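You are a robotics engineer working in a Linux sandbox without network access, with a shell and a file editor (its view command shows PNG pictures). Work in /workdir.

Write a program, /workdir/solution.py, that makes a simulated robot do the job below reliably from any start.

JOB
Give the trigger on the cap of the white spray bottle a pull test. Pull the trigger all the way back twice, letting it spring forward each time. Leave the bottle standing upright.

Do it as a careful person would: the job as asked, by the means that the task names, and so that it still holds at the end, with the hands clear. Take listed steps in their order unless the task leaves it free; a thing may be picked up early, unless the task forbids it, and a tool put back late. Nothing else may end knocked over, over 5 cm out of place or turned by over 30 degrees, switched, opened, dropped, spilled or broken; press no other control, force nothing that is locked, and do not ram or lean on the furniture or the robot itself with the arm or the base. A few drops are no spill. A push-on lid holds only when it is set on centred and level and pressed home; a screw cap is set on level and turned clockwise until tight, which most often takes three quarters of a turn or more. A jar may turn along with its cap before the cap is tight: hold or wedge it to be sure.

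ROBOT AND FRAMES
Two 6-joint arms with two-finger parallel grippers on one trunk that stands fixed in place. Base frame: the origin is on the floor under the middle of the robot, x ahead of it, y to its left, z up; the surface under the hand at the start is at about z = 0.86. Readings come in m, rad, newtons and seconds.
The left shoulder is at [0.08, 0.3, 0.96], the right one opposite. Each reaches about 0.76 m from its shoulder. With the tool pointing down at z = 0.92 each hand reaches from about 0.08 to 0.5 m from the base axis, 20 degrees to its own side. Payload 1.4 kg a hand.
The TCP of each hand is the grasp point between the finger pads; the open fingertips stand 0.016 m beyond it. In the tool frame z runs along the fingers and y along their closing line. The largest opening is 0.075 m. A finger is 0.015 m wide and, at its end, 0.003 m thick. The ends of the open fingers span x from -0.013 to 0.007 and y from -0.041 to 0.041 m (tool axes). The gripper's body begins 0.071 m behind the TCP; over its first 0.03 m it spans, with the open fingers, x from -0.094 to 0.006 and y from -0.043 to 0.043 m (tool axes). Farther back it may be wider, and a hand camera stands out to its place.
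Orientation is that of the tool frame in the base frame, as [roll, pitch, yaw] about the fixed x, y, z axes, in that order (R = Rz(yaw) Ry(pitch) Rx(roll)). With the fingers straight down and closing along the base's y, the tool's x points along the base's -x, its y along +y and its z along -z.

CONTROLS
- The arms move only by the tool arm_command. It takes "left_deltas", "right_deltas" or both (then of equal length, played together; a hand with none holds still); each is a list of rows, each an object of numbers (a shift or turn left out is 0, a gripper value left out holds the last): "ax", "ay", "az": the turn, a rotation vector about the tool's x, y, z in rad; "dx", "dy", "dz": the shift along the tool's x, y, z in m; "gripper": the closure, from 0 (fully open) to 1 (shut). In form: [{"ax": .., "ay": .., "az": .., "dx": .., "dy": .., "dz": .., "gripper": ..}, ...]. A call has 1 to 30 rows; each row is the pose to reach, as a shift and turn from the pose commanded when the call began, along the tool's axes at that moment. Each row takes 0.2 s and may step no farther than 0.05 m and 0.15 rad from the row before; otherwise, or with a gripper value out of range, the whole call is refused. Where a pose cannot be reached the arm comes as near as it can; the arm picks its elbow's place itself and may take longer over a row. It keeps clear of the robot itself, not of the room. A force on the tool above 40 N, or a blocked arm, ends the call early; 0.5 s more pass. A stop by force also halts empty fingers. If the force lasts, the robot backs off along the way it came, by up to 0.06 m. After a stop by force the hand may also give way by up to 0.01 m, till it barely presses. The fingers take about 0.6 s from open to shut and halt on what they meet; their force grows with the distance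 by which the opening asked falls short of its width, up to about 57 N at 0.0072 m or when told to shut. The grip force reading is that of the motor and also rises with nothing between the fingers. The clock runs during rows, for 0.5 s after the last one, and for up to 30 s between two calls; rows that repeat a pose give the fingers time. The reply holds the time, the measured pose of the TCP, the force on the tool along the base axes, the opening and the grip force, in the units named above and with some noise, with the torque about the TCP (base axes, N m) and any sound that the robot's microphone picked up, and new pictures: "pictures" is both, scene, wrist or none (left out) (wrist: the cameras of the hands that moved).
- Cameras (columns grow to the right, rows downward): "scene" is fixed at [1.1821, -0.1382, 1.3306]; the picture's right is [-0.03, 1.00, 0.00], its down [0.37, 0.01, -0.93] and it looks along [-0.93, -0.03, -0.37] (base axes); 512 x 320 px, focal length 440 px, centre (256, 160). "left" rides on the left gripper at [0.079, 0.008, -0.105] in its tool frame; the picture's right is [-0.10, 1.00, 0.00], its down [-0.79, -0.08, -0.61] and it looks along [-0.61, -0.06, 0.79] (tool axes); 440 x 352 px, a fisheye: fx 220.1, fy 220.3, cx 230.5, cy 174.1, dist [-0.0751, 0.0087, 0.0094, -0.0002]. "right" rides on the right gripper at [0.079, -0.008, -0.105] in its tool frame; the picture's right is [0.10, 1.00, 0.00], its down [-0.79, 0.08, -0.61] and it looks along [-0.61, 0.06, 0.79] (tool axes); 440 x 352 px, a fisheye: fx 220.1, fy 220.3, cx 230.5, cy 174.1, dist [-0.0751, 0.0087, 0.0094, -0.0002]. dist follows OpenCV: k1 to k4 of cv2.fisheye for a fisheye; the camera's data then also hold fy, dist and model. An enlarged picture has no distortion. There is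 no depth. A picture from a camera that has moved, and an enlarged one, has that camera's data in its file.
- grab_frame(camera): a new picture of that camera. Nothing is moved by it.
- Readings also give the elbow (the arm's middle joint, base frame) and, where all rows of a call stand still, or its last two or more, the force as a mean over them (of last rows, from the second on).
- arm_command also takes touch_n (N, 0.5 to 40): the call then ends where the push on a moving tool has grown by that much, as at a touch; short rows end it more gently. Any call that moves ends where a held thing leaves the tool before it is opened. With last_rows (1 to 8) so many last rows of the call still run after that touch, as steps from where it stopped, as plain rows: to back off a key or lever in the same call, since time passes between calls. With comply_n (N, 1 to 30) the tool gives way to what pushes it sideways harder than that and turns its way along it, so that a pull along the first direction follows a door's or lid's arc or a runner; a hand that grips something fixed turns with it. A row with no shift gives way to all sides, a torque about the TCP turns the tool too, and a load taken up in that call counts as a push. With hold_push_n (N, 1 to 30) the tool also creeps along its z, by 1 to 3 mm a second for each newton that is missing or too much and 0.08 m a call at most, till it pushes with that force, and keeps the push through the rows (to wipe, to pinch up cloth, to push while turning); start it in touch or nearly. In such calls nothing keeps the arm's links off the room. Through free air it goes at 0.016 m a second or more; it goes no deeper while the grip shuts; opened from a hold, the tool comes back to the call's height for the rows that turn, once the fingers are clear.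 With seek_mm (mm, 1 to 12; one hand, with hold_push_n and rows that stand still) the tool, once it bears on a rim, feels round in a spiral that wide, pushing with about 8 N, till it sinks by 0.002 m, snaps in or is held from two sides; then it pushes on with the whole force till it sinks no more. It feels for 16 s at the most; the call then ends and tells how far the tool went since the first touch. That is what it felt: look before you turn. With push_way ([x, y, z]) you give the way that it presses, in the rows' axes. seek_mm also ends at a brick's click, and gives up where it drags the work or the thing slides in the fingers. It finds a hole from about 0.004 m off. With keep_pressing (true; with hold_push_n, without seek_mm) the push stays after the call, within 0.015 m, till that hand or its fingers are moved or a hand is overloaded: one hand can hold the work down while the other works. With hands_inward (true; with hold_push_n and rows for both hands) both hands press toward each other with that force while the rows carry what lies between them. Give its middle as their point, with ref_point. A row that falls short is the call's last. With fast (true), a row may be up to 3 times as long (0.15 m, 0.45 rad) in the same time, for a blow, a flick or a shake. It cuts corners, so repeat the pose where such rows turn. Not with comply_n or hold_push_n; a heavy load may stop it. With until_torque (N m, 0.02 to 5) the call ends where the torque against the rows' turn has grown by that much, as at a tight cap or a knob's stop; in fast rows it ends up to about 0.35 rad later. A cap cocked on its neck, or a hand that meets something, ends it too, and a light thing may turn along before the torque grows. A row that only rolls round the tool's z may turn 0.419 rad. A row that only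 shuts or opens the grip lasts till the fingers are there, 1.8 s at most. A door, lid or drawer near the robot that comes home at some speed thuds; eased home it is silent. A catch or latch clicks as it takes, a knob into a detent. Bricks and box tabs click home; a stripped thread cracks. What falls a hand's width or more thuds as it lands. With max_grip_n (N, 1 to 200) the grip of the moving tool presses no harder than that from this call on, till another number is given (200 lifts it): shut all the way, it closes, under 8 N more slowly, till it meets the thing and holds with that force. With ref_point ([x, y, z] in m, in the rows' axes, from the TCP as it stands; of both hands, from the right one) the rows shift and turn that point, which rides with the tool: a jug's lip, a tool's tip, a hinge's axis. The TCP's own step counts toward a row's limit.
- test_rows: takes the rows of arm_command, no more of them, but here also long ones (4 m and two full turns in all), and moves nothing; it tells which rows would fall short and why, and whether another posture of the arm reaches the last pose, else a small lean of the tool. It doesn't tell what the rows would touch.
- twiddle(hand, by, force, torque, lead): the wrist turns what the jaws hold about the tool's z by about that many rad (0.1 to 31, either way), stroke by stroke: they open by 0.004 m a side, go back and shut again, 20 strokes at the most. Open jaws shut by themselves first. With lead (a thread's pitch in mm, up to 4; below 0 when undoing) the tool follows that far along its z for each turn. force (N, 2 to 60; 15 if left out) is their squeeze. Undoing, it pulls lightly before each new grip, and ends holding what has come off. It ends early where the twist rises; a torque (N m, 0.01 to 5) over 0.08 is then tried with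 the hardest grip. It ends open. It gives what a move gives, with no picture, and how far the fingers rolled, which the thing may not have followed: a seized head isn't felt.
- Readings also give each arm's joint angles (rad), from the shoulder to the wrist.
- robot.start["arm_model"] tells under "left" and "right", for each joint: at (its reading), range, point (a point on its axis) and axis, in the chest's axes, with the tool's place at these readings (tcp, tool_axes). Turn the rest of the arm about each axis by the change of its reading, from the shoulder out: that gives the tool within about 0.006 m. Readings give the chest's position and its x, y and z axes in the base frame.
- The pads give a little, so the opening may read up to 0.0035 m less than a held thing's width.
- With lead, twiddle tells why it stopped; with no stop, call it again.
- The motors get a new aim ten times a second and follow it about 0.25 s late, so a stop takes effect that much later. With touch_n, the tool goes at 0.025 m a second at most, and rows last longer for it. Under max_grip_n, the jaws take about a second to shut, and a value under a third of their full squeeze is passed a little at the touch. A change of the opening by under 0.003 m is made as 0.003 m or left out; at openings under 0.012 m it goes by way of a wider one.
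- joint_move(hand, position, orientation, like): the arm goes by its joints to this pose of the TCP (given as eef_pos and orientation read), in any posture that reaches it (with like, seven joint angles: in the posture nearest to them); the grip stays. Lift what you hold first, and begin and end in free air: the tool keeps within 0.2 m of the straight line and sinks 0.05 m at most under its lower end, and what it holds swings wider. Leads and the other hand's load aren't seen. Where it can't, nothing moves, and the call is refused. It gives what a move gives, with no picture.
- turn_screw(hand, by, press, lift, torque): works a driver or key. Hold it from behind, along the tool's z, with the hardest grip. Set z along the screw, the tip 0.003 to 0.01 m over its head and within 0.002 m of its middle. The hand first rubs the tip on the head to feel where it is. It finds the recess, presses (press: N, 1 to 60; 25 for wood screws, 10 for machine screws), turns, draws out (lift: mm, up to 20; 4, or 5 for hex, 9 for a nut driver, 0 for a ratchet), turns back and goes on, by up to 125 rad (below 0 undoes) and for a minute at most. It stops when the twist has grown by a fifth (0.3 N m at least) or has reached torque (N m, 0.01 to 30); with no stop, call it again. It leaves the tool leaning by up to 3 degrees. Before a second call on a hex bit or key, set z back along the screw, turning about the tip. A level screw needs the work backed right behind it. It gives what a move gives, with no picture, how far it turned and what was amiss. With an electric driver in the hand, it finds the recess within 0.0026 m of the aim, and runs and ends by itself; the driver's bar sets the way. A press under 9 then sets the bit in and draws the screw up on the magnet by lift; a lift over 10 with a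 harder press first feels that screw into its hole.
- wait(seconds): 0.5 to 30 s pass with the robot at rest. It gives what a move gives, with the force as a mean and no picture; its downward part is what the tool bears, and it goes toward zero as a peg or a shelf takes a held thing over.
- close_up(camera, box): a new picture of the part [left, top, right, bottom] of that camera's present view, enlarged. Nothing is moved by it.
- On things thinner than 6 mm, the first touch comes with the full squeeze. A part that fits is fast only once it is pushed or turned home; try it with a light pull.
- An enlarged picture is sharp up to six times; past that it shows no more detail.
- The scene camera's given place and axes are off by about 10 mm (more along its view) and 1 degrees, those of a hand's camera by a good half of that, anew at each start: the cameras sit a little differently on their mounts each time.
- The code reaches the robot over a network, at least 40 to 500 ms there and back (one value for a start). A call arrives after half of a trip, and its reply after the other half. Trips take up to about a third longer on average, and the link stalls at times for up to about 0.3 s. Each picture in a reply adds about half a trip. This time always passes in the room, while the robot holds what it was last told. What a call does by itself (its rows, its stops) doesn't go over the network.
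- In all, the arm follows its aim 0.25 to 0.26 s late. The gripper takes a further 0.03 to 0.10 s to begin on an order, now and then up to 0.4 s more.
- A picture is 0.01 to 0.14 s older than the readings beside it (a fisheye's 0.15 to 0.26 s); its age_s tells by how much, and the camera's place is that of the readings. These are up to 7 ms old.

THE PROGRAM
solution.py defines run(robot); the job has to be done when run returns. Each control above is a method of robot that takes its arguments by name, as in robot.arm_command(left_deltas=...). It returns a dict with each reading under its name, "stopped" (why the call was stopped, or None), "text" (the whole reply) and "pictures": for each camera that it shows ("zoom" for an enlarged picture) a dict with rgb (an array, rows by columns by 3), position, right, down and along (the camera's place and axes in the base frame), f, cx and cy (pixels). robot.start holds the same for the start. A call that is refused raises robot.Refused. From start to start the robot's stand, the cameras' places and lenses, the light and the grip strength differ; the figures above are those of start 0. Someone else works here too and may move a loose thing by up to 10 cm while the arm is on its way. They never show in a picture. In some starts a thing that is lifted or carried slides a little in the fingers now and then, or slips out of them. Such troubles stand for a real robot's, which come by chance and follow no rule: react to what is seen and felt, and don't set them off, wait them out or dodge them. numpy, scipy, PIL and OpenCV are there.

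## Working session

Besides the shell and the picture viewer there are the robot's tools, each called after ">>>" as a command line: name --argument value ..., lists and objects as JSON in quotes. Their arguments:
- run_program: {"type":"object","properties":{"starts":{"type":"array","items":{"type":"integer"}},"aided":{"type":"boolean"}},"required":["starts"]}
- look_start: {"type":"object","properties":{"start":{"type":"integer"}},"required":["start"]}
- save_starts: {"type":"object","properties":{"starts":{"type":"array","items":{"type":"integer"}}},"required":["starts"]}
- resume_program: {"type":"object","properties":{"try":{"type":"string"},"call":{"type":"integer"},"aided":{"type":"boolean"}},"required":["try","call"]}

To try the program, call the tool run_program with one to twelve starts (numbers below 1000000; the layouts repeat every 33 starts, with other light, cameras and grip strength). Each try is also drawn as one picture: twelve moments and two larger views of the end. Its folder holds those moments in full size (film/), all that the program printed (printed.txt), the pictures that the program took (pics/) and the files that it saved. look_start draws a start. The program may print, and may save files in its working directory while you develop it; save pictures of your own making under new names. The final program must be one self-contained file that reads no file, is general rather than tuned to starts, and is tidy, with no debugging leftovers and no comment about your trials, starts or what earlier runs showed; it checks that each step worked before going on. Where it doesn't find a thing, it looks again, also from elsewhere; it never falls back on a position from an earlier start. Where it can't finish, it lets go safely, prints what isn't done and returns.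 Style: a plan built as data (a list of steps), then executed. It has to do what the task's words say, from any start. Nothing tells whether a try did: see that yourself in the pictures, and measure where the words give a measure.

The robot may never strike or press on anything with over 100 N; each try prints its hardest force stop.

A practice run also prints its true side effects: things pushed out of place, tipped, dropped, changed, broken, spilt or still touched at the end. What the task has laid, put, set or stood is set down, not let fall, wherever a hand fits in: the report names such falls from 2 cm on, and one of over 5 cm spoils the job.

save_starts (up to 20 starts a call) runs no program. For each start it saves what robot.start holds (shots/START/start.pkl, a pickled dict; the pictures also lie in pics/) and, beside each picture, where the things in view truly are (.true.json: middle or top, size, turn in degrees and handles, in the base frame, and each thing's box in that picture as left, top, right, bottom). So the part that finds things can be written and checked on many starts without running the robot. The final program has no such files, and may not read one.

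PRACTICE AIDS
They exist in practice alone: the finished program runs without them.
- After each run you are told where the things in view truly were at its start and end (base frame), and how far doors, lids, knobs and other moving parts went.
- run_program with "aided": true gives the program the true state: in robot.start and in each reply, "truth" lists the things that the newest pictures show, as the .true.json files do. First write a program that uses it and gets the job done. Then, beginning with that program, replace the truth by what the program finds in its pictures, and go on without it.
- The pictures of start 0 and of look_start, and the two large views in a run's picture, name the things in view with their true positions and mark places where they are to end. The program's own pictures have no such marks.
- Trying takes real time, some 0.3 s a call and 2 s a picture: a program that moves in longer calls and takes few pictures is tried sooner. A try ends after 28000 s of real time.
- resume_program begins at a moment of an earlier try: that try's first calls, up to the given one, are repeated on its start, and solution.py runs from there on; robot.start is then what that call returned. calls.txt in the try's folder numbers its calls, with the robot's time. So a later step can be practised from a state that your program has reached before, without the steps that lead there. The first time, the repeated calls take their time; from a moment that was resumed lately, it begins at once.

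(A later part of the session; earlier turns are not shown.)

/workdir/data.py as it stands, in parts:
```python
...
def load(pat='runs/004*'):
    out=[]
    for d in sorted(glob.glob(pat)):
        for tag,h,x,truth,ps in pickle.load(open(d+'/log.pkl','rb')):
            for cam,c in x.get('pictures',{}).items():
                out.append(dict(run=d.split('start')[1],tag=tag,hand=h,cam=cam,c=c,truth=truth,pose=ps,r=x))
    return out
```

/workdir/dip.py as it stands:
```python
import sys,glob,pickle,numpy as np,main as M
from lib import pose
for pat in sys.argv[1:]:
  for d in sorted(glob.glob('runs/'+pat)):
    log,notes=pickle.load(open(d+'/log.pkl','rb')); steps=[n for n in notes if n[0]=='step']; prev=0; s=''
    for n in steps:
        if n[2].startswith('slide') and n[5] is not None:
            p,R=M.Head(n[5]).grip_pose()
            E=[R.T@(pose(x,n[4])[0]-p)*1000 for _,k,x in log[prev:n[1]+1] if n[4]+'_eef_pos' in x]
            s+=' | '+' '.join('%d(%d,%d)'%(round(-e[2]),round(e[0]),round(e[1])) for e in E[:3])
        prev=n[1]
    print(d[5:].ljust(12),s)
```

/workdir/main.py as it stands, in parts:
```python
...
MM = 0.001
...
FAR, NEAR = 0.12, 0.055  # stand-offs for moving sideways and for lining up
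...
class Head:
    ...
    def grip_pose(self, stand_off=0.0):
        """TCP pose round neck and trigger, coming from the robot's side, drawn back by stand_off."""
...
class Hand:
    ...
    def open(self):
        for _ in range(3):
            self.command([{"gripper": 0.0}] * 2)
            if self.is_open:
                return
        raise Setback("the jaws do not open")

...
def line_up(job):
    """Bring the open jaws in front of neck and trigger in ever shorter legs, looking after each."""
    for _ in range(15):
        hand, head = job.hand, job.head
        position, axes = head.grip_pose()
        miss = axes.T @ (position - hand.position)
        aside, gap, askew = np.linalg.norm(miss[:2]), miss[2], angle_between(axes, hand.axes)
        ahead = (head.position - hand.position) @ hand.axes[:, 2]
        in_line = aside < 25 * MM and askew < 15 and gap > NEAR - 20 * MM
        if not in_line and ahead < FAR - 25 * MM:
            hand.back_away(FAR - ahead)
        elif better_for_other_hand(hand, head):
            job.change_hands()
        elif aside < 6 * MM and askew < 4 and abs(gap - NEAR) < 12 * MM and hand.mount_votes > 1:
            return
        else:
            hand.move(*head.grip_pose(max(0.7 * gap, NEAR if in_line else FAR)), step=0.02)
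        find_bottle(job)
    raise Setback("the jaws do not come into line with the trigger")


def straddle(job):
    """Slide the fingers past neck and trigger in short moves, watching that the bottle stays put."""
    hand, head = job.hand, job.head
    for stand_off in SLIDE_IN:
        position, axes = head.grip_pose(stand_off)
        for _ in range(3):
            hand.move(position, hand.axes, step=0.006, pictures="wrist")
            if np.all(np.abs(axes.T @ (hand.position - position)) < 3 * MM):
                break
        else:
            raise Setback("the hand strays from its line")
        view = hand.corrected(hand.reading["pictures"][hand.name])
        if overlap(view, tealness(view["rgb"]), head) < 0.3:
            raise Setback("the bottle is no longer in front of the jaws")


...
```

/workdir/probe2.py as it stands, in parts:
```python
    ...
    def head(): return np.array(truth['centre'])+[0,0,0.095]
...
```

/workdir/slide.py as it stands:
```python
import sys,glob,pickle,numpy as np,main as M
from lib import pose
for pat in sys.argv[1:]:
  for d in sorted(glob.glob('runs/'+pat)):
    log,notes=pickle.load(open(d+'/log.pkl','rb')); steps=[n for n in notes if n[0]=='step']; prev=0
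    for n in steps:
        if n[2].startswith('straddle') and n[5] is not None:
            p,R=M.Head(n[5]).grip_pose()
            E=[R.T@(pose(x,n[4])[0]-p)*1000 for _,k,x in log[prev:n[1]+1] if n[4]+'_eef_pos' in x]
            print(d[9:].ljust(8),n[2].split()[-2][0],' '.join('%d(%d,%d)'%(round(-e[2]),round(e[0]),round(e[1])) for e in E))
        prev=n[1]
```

```bash
cd /workdir && python report.py '014*' | cut -c1-300; python dip.py '014*'; python slide.py '014*'; python - <<'E'
import pickle,numpy as np,cv2,glob,main as M
# the scene view holds no per-call pictures, so show the wrist view at the end of each slide-in
T=[]
for d in sorted(glob.glob('runs/014*')):
    log,notes=pickle.load(open(d+'/log.pkl','rb'))
    n=[n for n in notes if n[0]=='step' and n[2].startswith('straddle')][-1]
    T.append(log[n[1]][2]['pictures']['left']['rgb'][90:290,110:350])
cv2.imwrite('t.png',cv2.resize(np.vstack([np.hstack(T[:3]),np.hstack(T[3:])]),None,fx=1.6,fy=1.6)[...,::-1])
E
```

```text
014_start30 l looks 11/11 minmatch 0.92 cal 3/12 dev 1.2 err[ 0.1 -0.4 -0. ] err[-1.5 -0.2  0.1] ov 0.72 n10 w[52.8,52.4,52.8,52.4] clicks 2 trig -0.3,-0.6 bottle seen standing, 4 degrees from the vertical / done
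014_start31 l looks 11/11 minmatch 0.92 cal 3/12 dev 2.3 err[-0.1  0.8 -0.8] err[-1.1 -2.  -0.2] ov 0.76 n12 w[50.3,49.9,50.8,50.8] clicks 2 trig 1.0,0.7 bottle seen standing, 3 degrees from the vertical / done
014_start36 l looks 11/11 minmatch 0.88 cal 3/12 dev 1.5 err[-0.6 -0.5  0.3] err[ 0.4 -0.2 -0.1] ov 0.75 n10 w[52.5,52.5,52.5,52.5] clicks 2 trig -0.2,0.4 bottle seen standing, 4 degrees from the vertical / done
014_start37 l looks 11/11 minmatch 0.92 cal 3/12 dev 1.0 err[ 2.4  0.4 -0.3] err[ 0.1 -0.7  0.1] ov 0.47 n14 w[51.1,50.7,51.1,51.1] clicks 2 trig 0.8,0.6 bottle seen standing, 1 degrees from the vertical / done
014_start38 l looks 11/11 minmatch 0.91 cal 3/12 dev 1.4 err[ 0.1 -0.  -1.3] err[-0.3  0.6  0.1] ov 0.68 n10 w[51.9,51.9,52.3,52.3] clicks 2 trig 0.9,1.1 bottle seen standing, 5 degrees from the vertical / done
014_start39 l looks 11/11 minmatch 0.89 cal 3/12 dev 2.1 err[-0.2  0.3  0.3] err[-0.7  0.5  0.6] ov 0.74 n10 w[52.4,52.4,52.5,52.4] clicks 2 trig -0.1,0.2 bottle seen standing, 3 degrees from the vertical / done
014_start30   | -1(-1,-2) 8(5,2) 27(1,0) | -1(-1,-1) 8(7,0) 25(-2,-1)
014_start31   | 0(3,1) 6(1,1) 27(1,-1) | -1(1,0) 7(4,1) 26(-1,0)
014_start36   | -1(0,-1) 8(9,2) 25(-2,0) | -1(1,-2) 6(8,1) 27(-1,1)
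014_start37   | -1(1,-1) 7(0,1) 26(4,0) | -2(0,-2) 7(-1,1) 26(3,1)
014_start38   | 0(1,0) 5(4,1) 26(1,-2) | -1(1,1) 6(4,2) 25(1,-1)
014_start39   | -1(0,-2) 7(6,2) 26(0,0) | -1(-1,-2) 7(9,2) 25(-1,0)
start30  f 39(-3,-1) 29(0,0) 19(1,-1) 8(-1,0) 0(0,0)
start30  s 41(-2,-1) 29(0,2) 19(0,-2) 9(0,1) 0(-2,0)
start31  f 40(0,0) 29(0,-1) 19(0,0) 8(-1,0) 1(0,1)
start31  s 39(-4,1) 39(-3,0) 30(5,-1) 27(-3,-1) 19(0,0) 9(0,0) 0(-1,-2)
start36  f 40(-2,-1) 29(0,-1) 19(0,0) 9(0,0) 0(-1,-1)
start36  s 40(-1,0) 29(-1,0) 19(0,0) 9(0,0) 0(0,0)
start37  f 39(-3,-1) 39(-3,0) 39(-1,0) 32(8,2) 28(-3,-1) 19(1,0) 10(-3,0) 9(-1,0) 0(2,0)
start37  s 41(0,-2) 29(0,0) 18(1,0) 9(-2,0) 0(0,-1)
start38  f 41(-1,-1) 28(-1,0) 19(1,0) 9(-1,0) 1(0,0)
start38  s 40(-1,0) 29(1,1) 19(-1,-1) 9(0,0) 0(0,1)
start39  f 39(0,-1) 29(-1,1) 19(1,0) 10(0,-1) 0(0,0)
start39  s 40(0,0) 29(0,0) 18(-1,0) 10(1,0) -1(-1,0)
```

View /workdir/t.png

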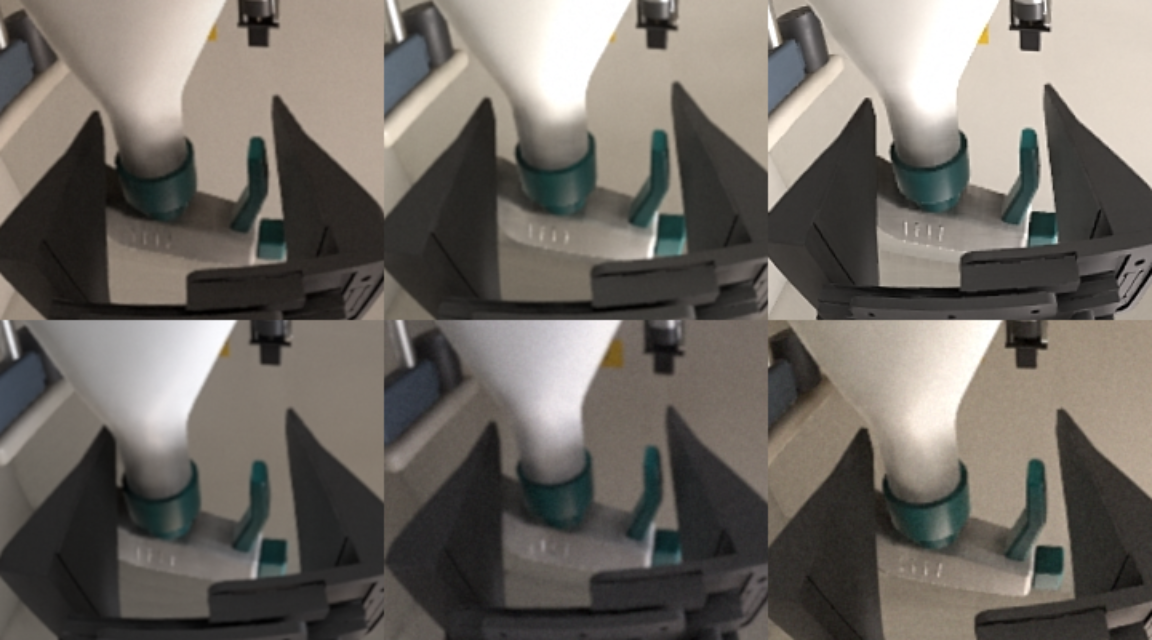

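```bash
cd /workdir && python - <<'E'
s=open('main.py').read()
def rep(a,b):
    global s
    assert s.count(a)==1,(a,s.count(a)); s=s.replace(a,b)
rep('''        position, axes = head.grip_pose(stand_off)
        for _ in range(3):
''','''        position, axes = head.grip_pose(stand_off)
        allowed = 3 * MM + np.array([1, 0, 1]) * stand_off / 8
        for _ in range(3):
''')
rep("(hand.position - position)) < 3 * MM):","(hand.position - position)) < allowed):")
rep('''        if not in_line and ahead < FAR - 25 * MM:''','''        lined_up = aside < 6 * MM and askew < 4 and abs(gap - NEAR) < 12 * MM
        if not in_line and ahead < FAR - 25 * MM:''')
rep('''        elif aside < 6 * MM and askew < 4 and abs(gap - NEAR) < 12 * MM and hand.mount_votes > 1:''','''        elif lined_up and hand.mount_votes > 1:''')
open('main.py','w').write(s)
E
cp main.py solution.py; python -m pyflakes solution.py 2>&1 | head; awk 'length>104' solution.py; grep -nE "open\(|pickle|truth|import" solution.py; sed -n '1,62p' solution.py; sed -n '/^class Hand/,$p' solution.py
```

```text
python3.13: No module named pyflakes
8:from dataclasses import dataclass
9:from typing import Callable, NamedTuple
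11:import cv2
12:import numpy as np
13:from scipy.optimize import least_squares
14:from scipy.spatial.transform import Rotation
314:    def is_open(self):
362:    def open(self):
506:    job.hand.open()
536:    hand.open()
"""Pull test of a spray bottle's trigger.

One hand, held level, puts one finger behind the bottle's neck and the other in
front of the trigger, and squeezes as a person would. The bottle stays on the
bench. The hand's camera guides the approach and checks that the trigger has
sprung forward; the jaws feel its rear stop.
"""
from dataclasses import dataclass
from typing import Callable, NamedTuple

import cv2
import numpy as np
from scipy.optimize import least_squares
from scipy.spatial.transform import Rotation

MM = 0.001

# The spray head in mm: origin on the neck's axis at the collar's lower rim,
# y toward the nozzle, z up. Profiles are (y, z).
COLLAR_RADIUS, COLLAR_HEIGHT = 16.4, 18.4
STEM_RADIUS, STEM_TOP = 10.9, 30.4
NECK_RADIUS = 14.0
NOZZLE = (7.4, [(43.8, 44.5), (57.8, 44.5), (57.8, 59.1), (43.8, 59.1)])
SHROUD = (12.1, [(43.8, 40.8), (43.8, 64), (-25, 62), (-14, 30.4), (14, 31.4)])
TRIGGER_ROOT = (5.3, [(31.6, 37.6), (40.1, 40.4), (47.4, 12.3), (39.9, 15.9), (40.4, 12.9)])
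TRIGGER_BLADE = (5.3, [(38.8, -7.8), (44.4, -7.0), (47.4, 12.3), (39.9, 15.9)])
TRIGGER_PIVOT = np.array([0, 35, 40]) * MM
COLLAR_ABOVE_FOOT = 0.208
BENCH_HEIGHT = 0.86
TEAL = 0.10  # least tealness of the collar, trigger and nozzle
UPRIGHT = 15  # degrees of seen lean, which includes the error of the hand's own pose
SPRUNG_FORWARD = 6  # degrees of the trigger's 20

# The gripper. Held level, it points along the base's x with its camera underneath.
OPENING = 0.075
FINGERTIPS = np.array([[6, -39.3, 16], [6, 39.3, 16]]) * MM
LEVEL = np.array([[0, 0, 1], [0, 1, 0], [-1, 0, 0]], float)

# The grip. The fingers are wedges, so the hand comes in askew: the trigger then lies
# deep on the tall part of one finger while the other stays under the shroud's tail.
GRIP_SKEW = np.radians(13)
GRIP_POINT = np.array([-3, 14.5, -11.5]) * MM  # from the head's origin: ahead, nozzleward, up
FAR, NEAR = 0.12, 0.055  # stand-offs for moving sideways and for lining up
SLIDE_IN = (0.040, 0.029, 0.019, 0.009, 0.0)
SLIDE_OUT = (0.012, 0.025, 0.040, 0.075, FAR)
REVERSAL_DIP = 0.007  # friction makes the hand dip as it turns from going in to coming out
SQUEEZES = (25, 34, 43)  # N, raised until the trigger gives no more
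PULLED_WIDTH = (0.038, 0.057)  # narrower is the bare neck, wider a trigger hardly moved

# Poses short of the bench's edge, for the left hand: x, y, z, heading, pitch.
READY = (0.36, 0.30, 1.06, 0.0, 0.3)
LOOKOUTS = (
    (0.35, 0.05, 1.06, 0.0, 0.0),
    (0.34, -0.02, 1.04, -0.3, 0.0),
    (0.35, 0.16, 1.06, -0.3, 0.0),
    (0.36, 0.26, 1.06, 0.2, 0.0),
)
MAX_SETBACKS = 6


class Setback(Exception):
    """A step did not have its effect."""
class Hand:
    """One arm with its gripper and camera."""

    def __init__(self, robot, name):
        self.robot, self.name, self.reading = robot, name, robot.start
        self.side = 1 if name == "left" else -1
        self.raised = False
        self.mount_offsets = []
        self.calibrate(robot.start["pictures"][name])

    @property
    def position(self):
        return np.array(self.reading[f"{self.name}_eef_pos"], float)

    @property
    def axes(self):
        return Rotation.from_euler("xyz", self.reading[f"{self.name}_orientation"]).as_matrix()

    @property
    def width(self):
        return self.reading[f"{self.name}_grip_width"]

    @property
    def is_open(self):
        return self.width > OPENING - 2 * MM

    @property
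    def grip_force(self):
        return self.reading[f"{self.name}_gripper_force"]

    def rows_to(self, position, axes, step):
        shift = self.axes.T @ (position - self.position)
        rotation = Rotation.from_matrix(self.axes.T @ axes).as_rotvec()
        count = int(np.ceil(max(np.linalg.norm(shift) / step, np.linalg.norm(rotation) / 0.12, 1)))
        return [dict(zip(("dx", "dy", "dz", "ax", "ay", "az"),
                         map(float, np.r_[shift, rotation] * share)))
                for share in np.arange(1, count + 1) / count]

    def command(self, rows, **options):
        self.reading = self.robot.arm_command(**{f"{self.name}_deltas": rows}, **options)

    def move(self, position, axes, step=0.03, **options):
        """Go to a pose in a straight line and settle there."""
        rows = self.rows_to(position, axes, step)
        self.command(rows + rows[-1:], **options)
        if self.reading["stopped"]:
            raise Setback(f"the {self.name} arm was stopped ({self.reading['stopped']})")

    def reaches(self, position, axes):
        rows = self.rows_to(position, axes, 0.03)[-1:]
        return "fall short" not in self.robot.test_rows(**{f"{self.name}_deltas": rows})["text"]

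    def back_away(self, distance):
        self.move(self.position - distance * self.axes[:, 2], self.axes, step=0.015)

    def go_to_station(self, station):
        """Go to one of the poses short of the bench, leaving the work area backward first."""
        x, y, z, heading, pitch = station
        if not self.raised:
            self.move(self.position + [-0.02, 0, 0.08], self.axes)
            self.raised = True
            if station != READY:
                self.go_to_station(READY)
        elif self.position[0] > x + 0.03:
            self.back_away(min(self.position[0] - x, 0.2))
        self.move(np.array([x, self.side * y, z]),
                  turn([0, 0, self.side * heading]) @ turn([0, pitch, 0]) @ LEVEL)

    def squeeze(self, force):
        self.command([{"gripper": 1.0}] * 3, max_grip_n=force)

    def open(self):
        for _ in range(3):
            self.command([{"gripper": 0.0}] * 2)
            if self.is_open:
                return
        raise Setback("the jaws do not open")

    @property
    def mount(self):
        return np.median(self.mount_offsets or [np.zeros(3)], axis=0)

    @property
    def mount_votes(self):
        return sum(np.linalg.norm(offset - self.mount) < 3 * MM for offset in self.mount_offsets)

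    def calibrate(self, picture):
        """Measure the camera's mount until three pictures agree; a dark background can mislead one."""
        if self.mount_votes < 3 and self.is_open:
            offset = mount_offset(picture, self.position, self.axes)
            if offset is not None:
                self.mount_offsets.append(offset)

    def corrected(self, picture):
        """The picture with its camera where the fingertips show it to be."""
        return {**picture, "position": picture["position"] + self.axes @ self.mount}

    def look(self):
        """The head of the upright bottle as this hand's camera sees it now, or None."""
        picture = self.robot.grab_frame(camera=self.name)["pictures"][self.name]
        self.calibrate(picture)
        view = self.corrected(picture)
        rough = search_head(view, tealness(view["rgb"]))
        return self.look_closely(view, rough) if rough is not None and rough.match > 0.4 else None

    def look_closely(self, view, rough):
        """Confirm and refine a rough fit in an enlarged picture."""
        centre = project(view, rough.middle())[0]
        half = 0.065 * view["f"] / np.linalg.norm(rough.middle() - view["position"])
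        corners = np.clip([centre - half, centre + half], 0, view["rgb"].shape[1::-1])
        reply = self.robot.close_up(camera=self.name, box=[int(v) for v in corners.ravel()])
        zoom = self.corrected(reply["pictures"]["zoom"])
        head = fit_head(zoom, tealness(zoom["rgb"]), rough, trigger_free=True)
        trusted = head.match > 0.75 and head.lean < UPRIGHT and head.is_side_on(zoom)
        return head if trusted else None


# ------------------------------------------------------------------- steps

class Job:
    """What the steps share: the working hand, the idle one and the head as last seen."""

    def __init__(self, robot):
        self.hand, self.idle_hand = Hand(robot, "left"), Hand(robot, "right")
        self.head = None

    def change_hands(self):
        self.hand.go_to_station(READY)
        self.hand, self.idle_hand = self.idle_hand, self.hand
        self.head = None

    def look(self):
        self.head = self.hand.look()
        return self.head is not None

    def search(self):
        """Look from where the hand is, then from each lookout."""
        if self.hand.raised and self.look():
            return True
        for lookout in LOOKOUTS:
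            self.hand.go_to_station(lookout)
            if self.look():
                return True
        return False


def find_bottle(job):
    if not job.search():
        job.change_hands()
        if not job.search():
            raise Setback("no upright spray bottle is in sight")


def better_for_other_hand(hand, head):
    """Whether the grip lies across the robot's middle and at the limit of this arm's reach."""
    position, axes = head.grip_pose(-0.025)
    wrist = position - 0.17 * axes[:, 2]
    return wrist[1] * hand.side < 0 and not hand.reaches(position, axes)


def line_up(job):
    """Bring the open jaws in front of neck and trigger in ever shorter legs, looking after each."""
    for _ in range(15):
        hand, head = job.hand, job.head
        position, axes = head.grip_pose()
        miss = axes.T @ (position - hand.position)
        aside, gap, askew = np.linalg.norm(miss[:2]), miss[2], angle_between(axes, hand.axes)
        ahead = (head.position - hand.position) @ hand.axes[:, 2]
        in_line = aside < 25 * MM and askew < 15 and gap > NEAR - 20 * MM
        lined_up = aside < 6 * MM and askew < 4 and abs(gap - NEAR) < 12 * MM
        if not in_line and ahead < FAR - 25 * MM:
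            hand.back_away(FAR - ahead)
        elif better_for_other_hand(hand, head):
            job.change_hands()
        elif lined_up and hand.mount_votes > 1:
            return
        else:
            hand.move(*head.grip_pose(max(0.7 * gap, NEAR if in_line else FAR)), step=0.02)
        find_bottle(job)
    raise Setback("the jaws do not come into line with the trigger")


def straddle(job):
    """Slide the fingers past neck and trigger in short moves, watching that the bottle stays put."""
    hand, head = job.hand, job.head
    for stand_off in SLIDE_IN:
        position, axes = head.grip_pose(stand_off)
        allowed = 3 * MM + np.array([1, 0, 1]) * stand_off / 8
        for _ in range(3):
            hand.move(position, hand.axes, step=0.006, pictures="wrist")
            if np.all(np.abs(axes.T @ (hand.position - position)) < allowed):
                break
        else:
            raise Setback("the hand strays from its line")
        view = hand.corrected(hand.reading["pictures"][hand.name])
        if overlap(view, tealness(view["rgb"]), head) < 0.3:
            raise Setback("the bottle is no longer in front of the jaws")


def pull_trigger(job):
    """Squeeze until more force moves the trigger no farther."""
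    hand, before = job.hand, OPENING
    narrowest, widest = PULLED_WIDTH
    for force in SQUEEZES:
        hand.squeeze(force)
        if hand.width < narrowest:
            raise Setback("the trigger is not between the jaws")
        if hand.width < widest and before - hand.width < 1.5 * MM:
            print(f"trigger at its rear stop: jaws {hand.width / MM:.1f} mm, {hand.grip_force:.0f} N")
            return
        before = hand.width
    raise Setback("the trigger does not come to its rear stop")


def release_trigger(job):
    job.hand.open()


def slide_out(job):
    hand = job.hand
    for stand_off in SLIDE_OUT:
        rise = REVERSAL_DIP if stand_off == SLIDE_OUT[0] else 0
        hand.move(job.head.grip_pose(stand_off)[0] + [0, 0, rise], hand.axes, step=0.01)


def check_trigger_forward(job):
    find_bottle(job)
    if job.head.trigger > SPRUNG_FORWARD:
        raise Setback(f"the trigger stays {job.head.trigger:.0f} degrees back")
    print(f"trigger forward again: {job.head.trigger:.1f} degrees")


def check_upright(job):
    job.hand.go_to_station(LOOKOUTS[0])
    find_bottle(job)
    print(f"bottle seen standing, {job.head.lean:.0f} degrees from the vertical")


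def clear_hand(job):
    job.hand.go_to_station(READY)


def let_go(job):
    """After a setback: open the jaws and draw them back from whatever they are near."""
    hand = job.hand
    hand.open()
    if hand.raised and hand.position[0] > READY[0] + 0.03:
        hand.back_away(min(hand.position[0] - READY[0], 0.08))


# -------------------------------------------------------------------- plan

class Step(NamedTuple):
    name: str
    action: Callable[[Job], None]
    rewind: int = 0  # how many steps to go back after a setback; below 0 goes on


def stroke(which):
    return [
        Step(f"find the bottle for the {which} pull", find_bottle),
        Step(f"line up for the {which} pull", line_up, rewind=1),
        Step(f"straddle neck and trigger for the {which} pull", straddle, rewind=2),
        Step(f"pull the trigger back a {which} time", pull_trigger, rewind=3),
        Step(f"release the {which} pull", release_trigger),
        Step(f"slide the fingers out after the {which} pull", slide_out, rewind=-1),
        Step(f"check that the trigger sprang forward after the {which} pull", check_trigger_forward),
    ]


PLAN = [
    *stroke("first"),
    *stroke("second"),
    Step("check that the bottle stands upright", check_upright),
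    Step("move the hand clear", clear_hand),
]


def attempt(robot, name, action, job):
    """Do one action and tell whether it worked."""
    try:
        action(job)
    except (Setback, robot.Refused) as trouble:
        print(f"could not {name}: {trouble}")
        return False
    return True


def run(robot):
    job = Job(robot)
    index = setbacks = 0
    while index < len(PLAN):
        step = PLAN[index]
        if attempt(robot, step.name, step.action, job):
            index += 1
            continue
        attempt(robot, "let go", let_go, job)
        index -= step.rewind
        setbacks += 1
        if setbacks > MAX_SETBACKS:
            attempt(robot, "move the hand clear", clear_hand, job)
            print("not done: " + "; ".join(step.name for step in PLAN[index:]))
            return
    print("done: the trigger was pulled twice and the bottle stands upright")
```

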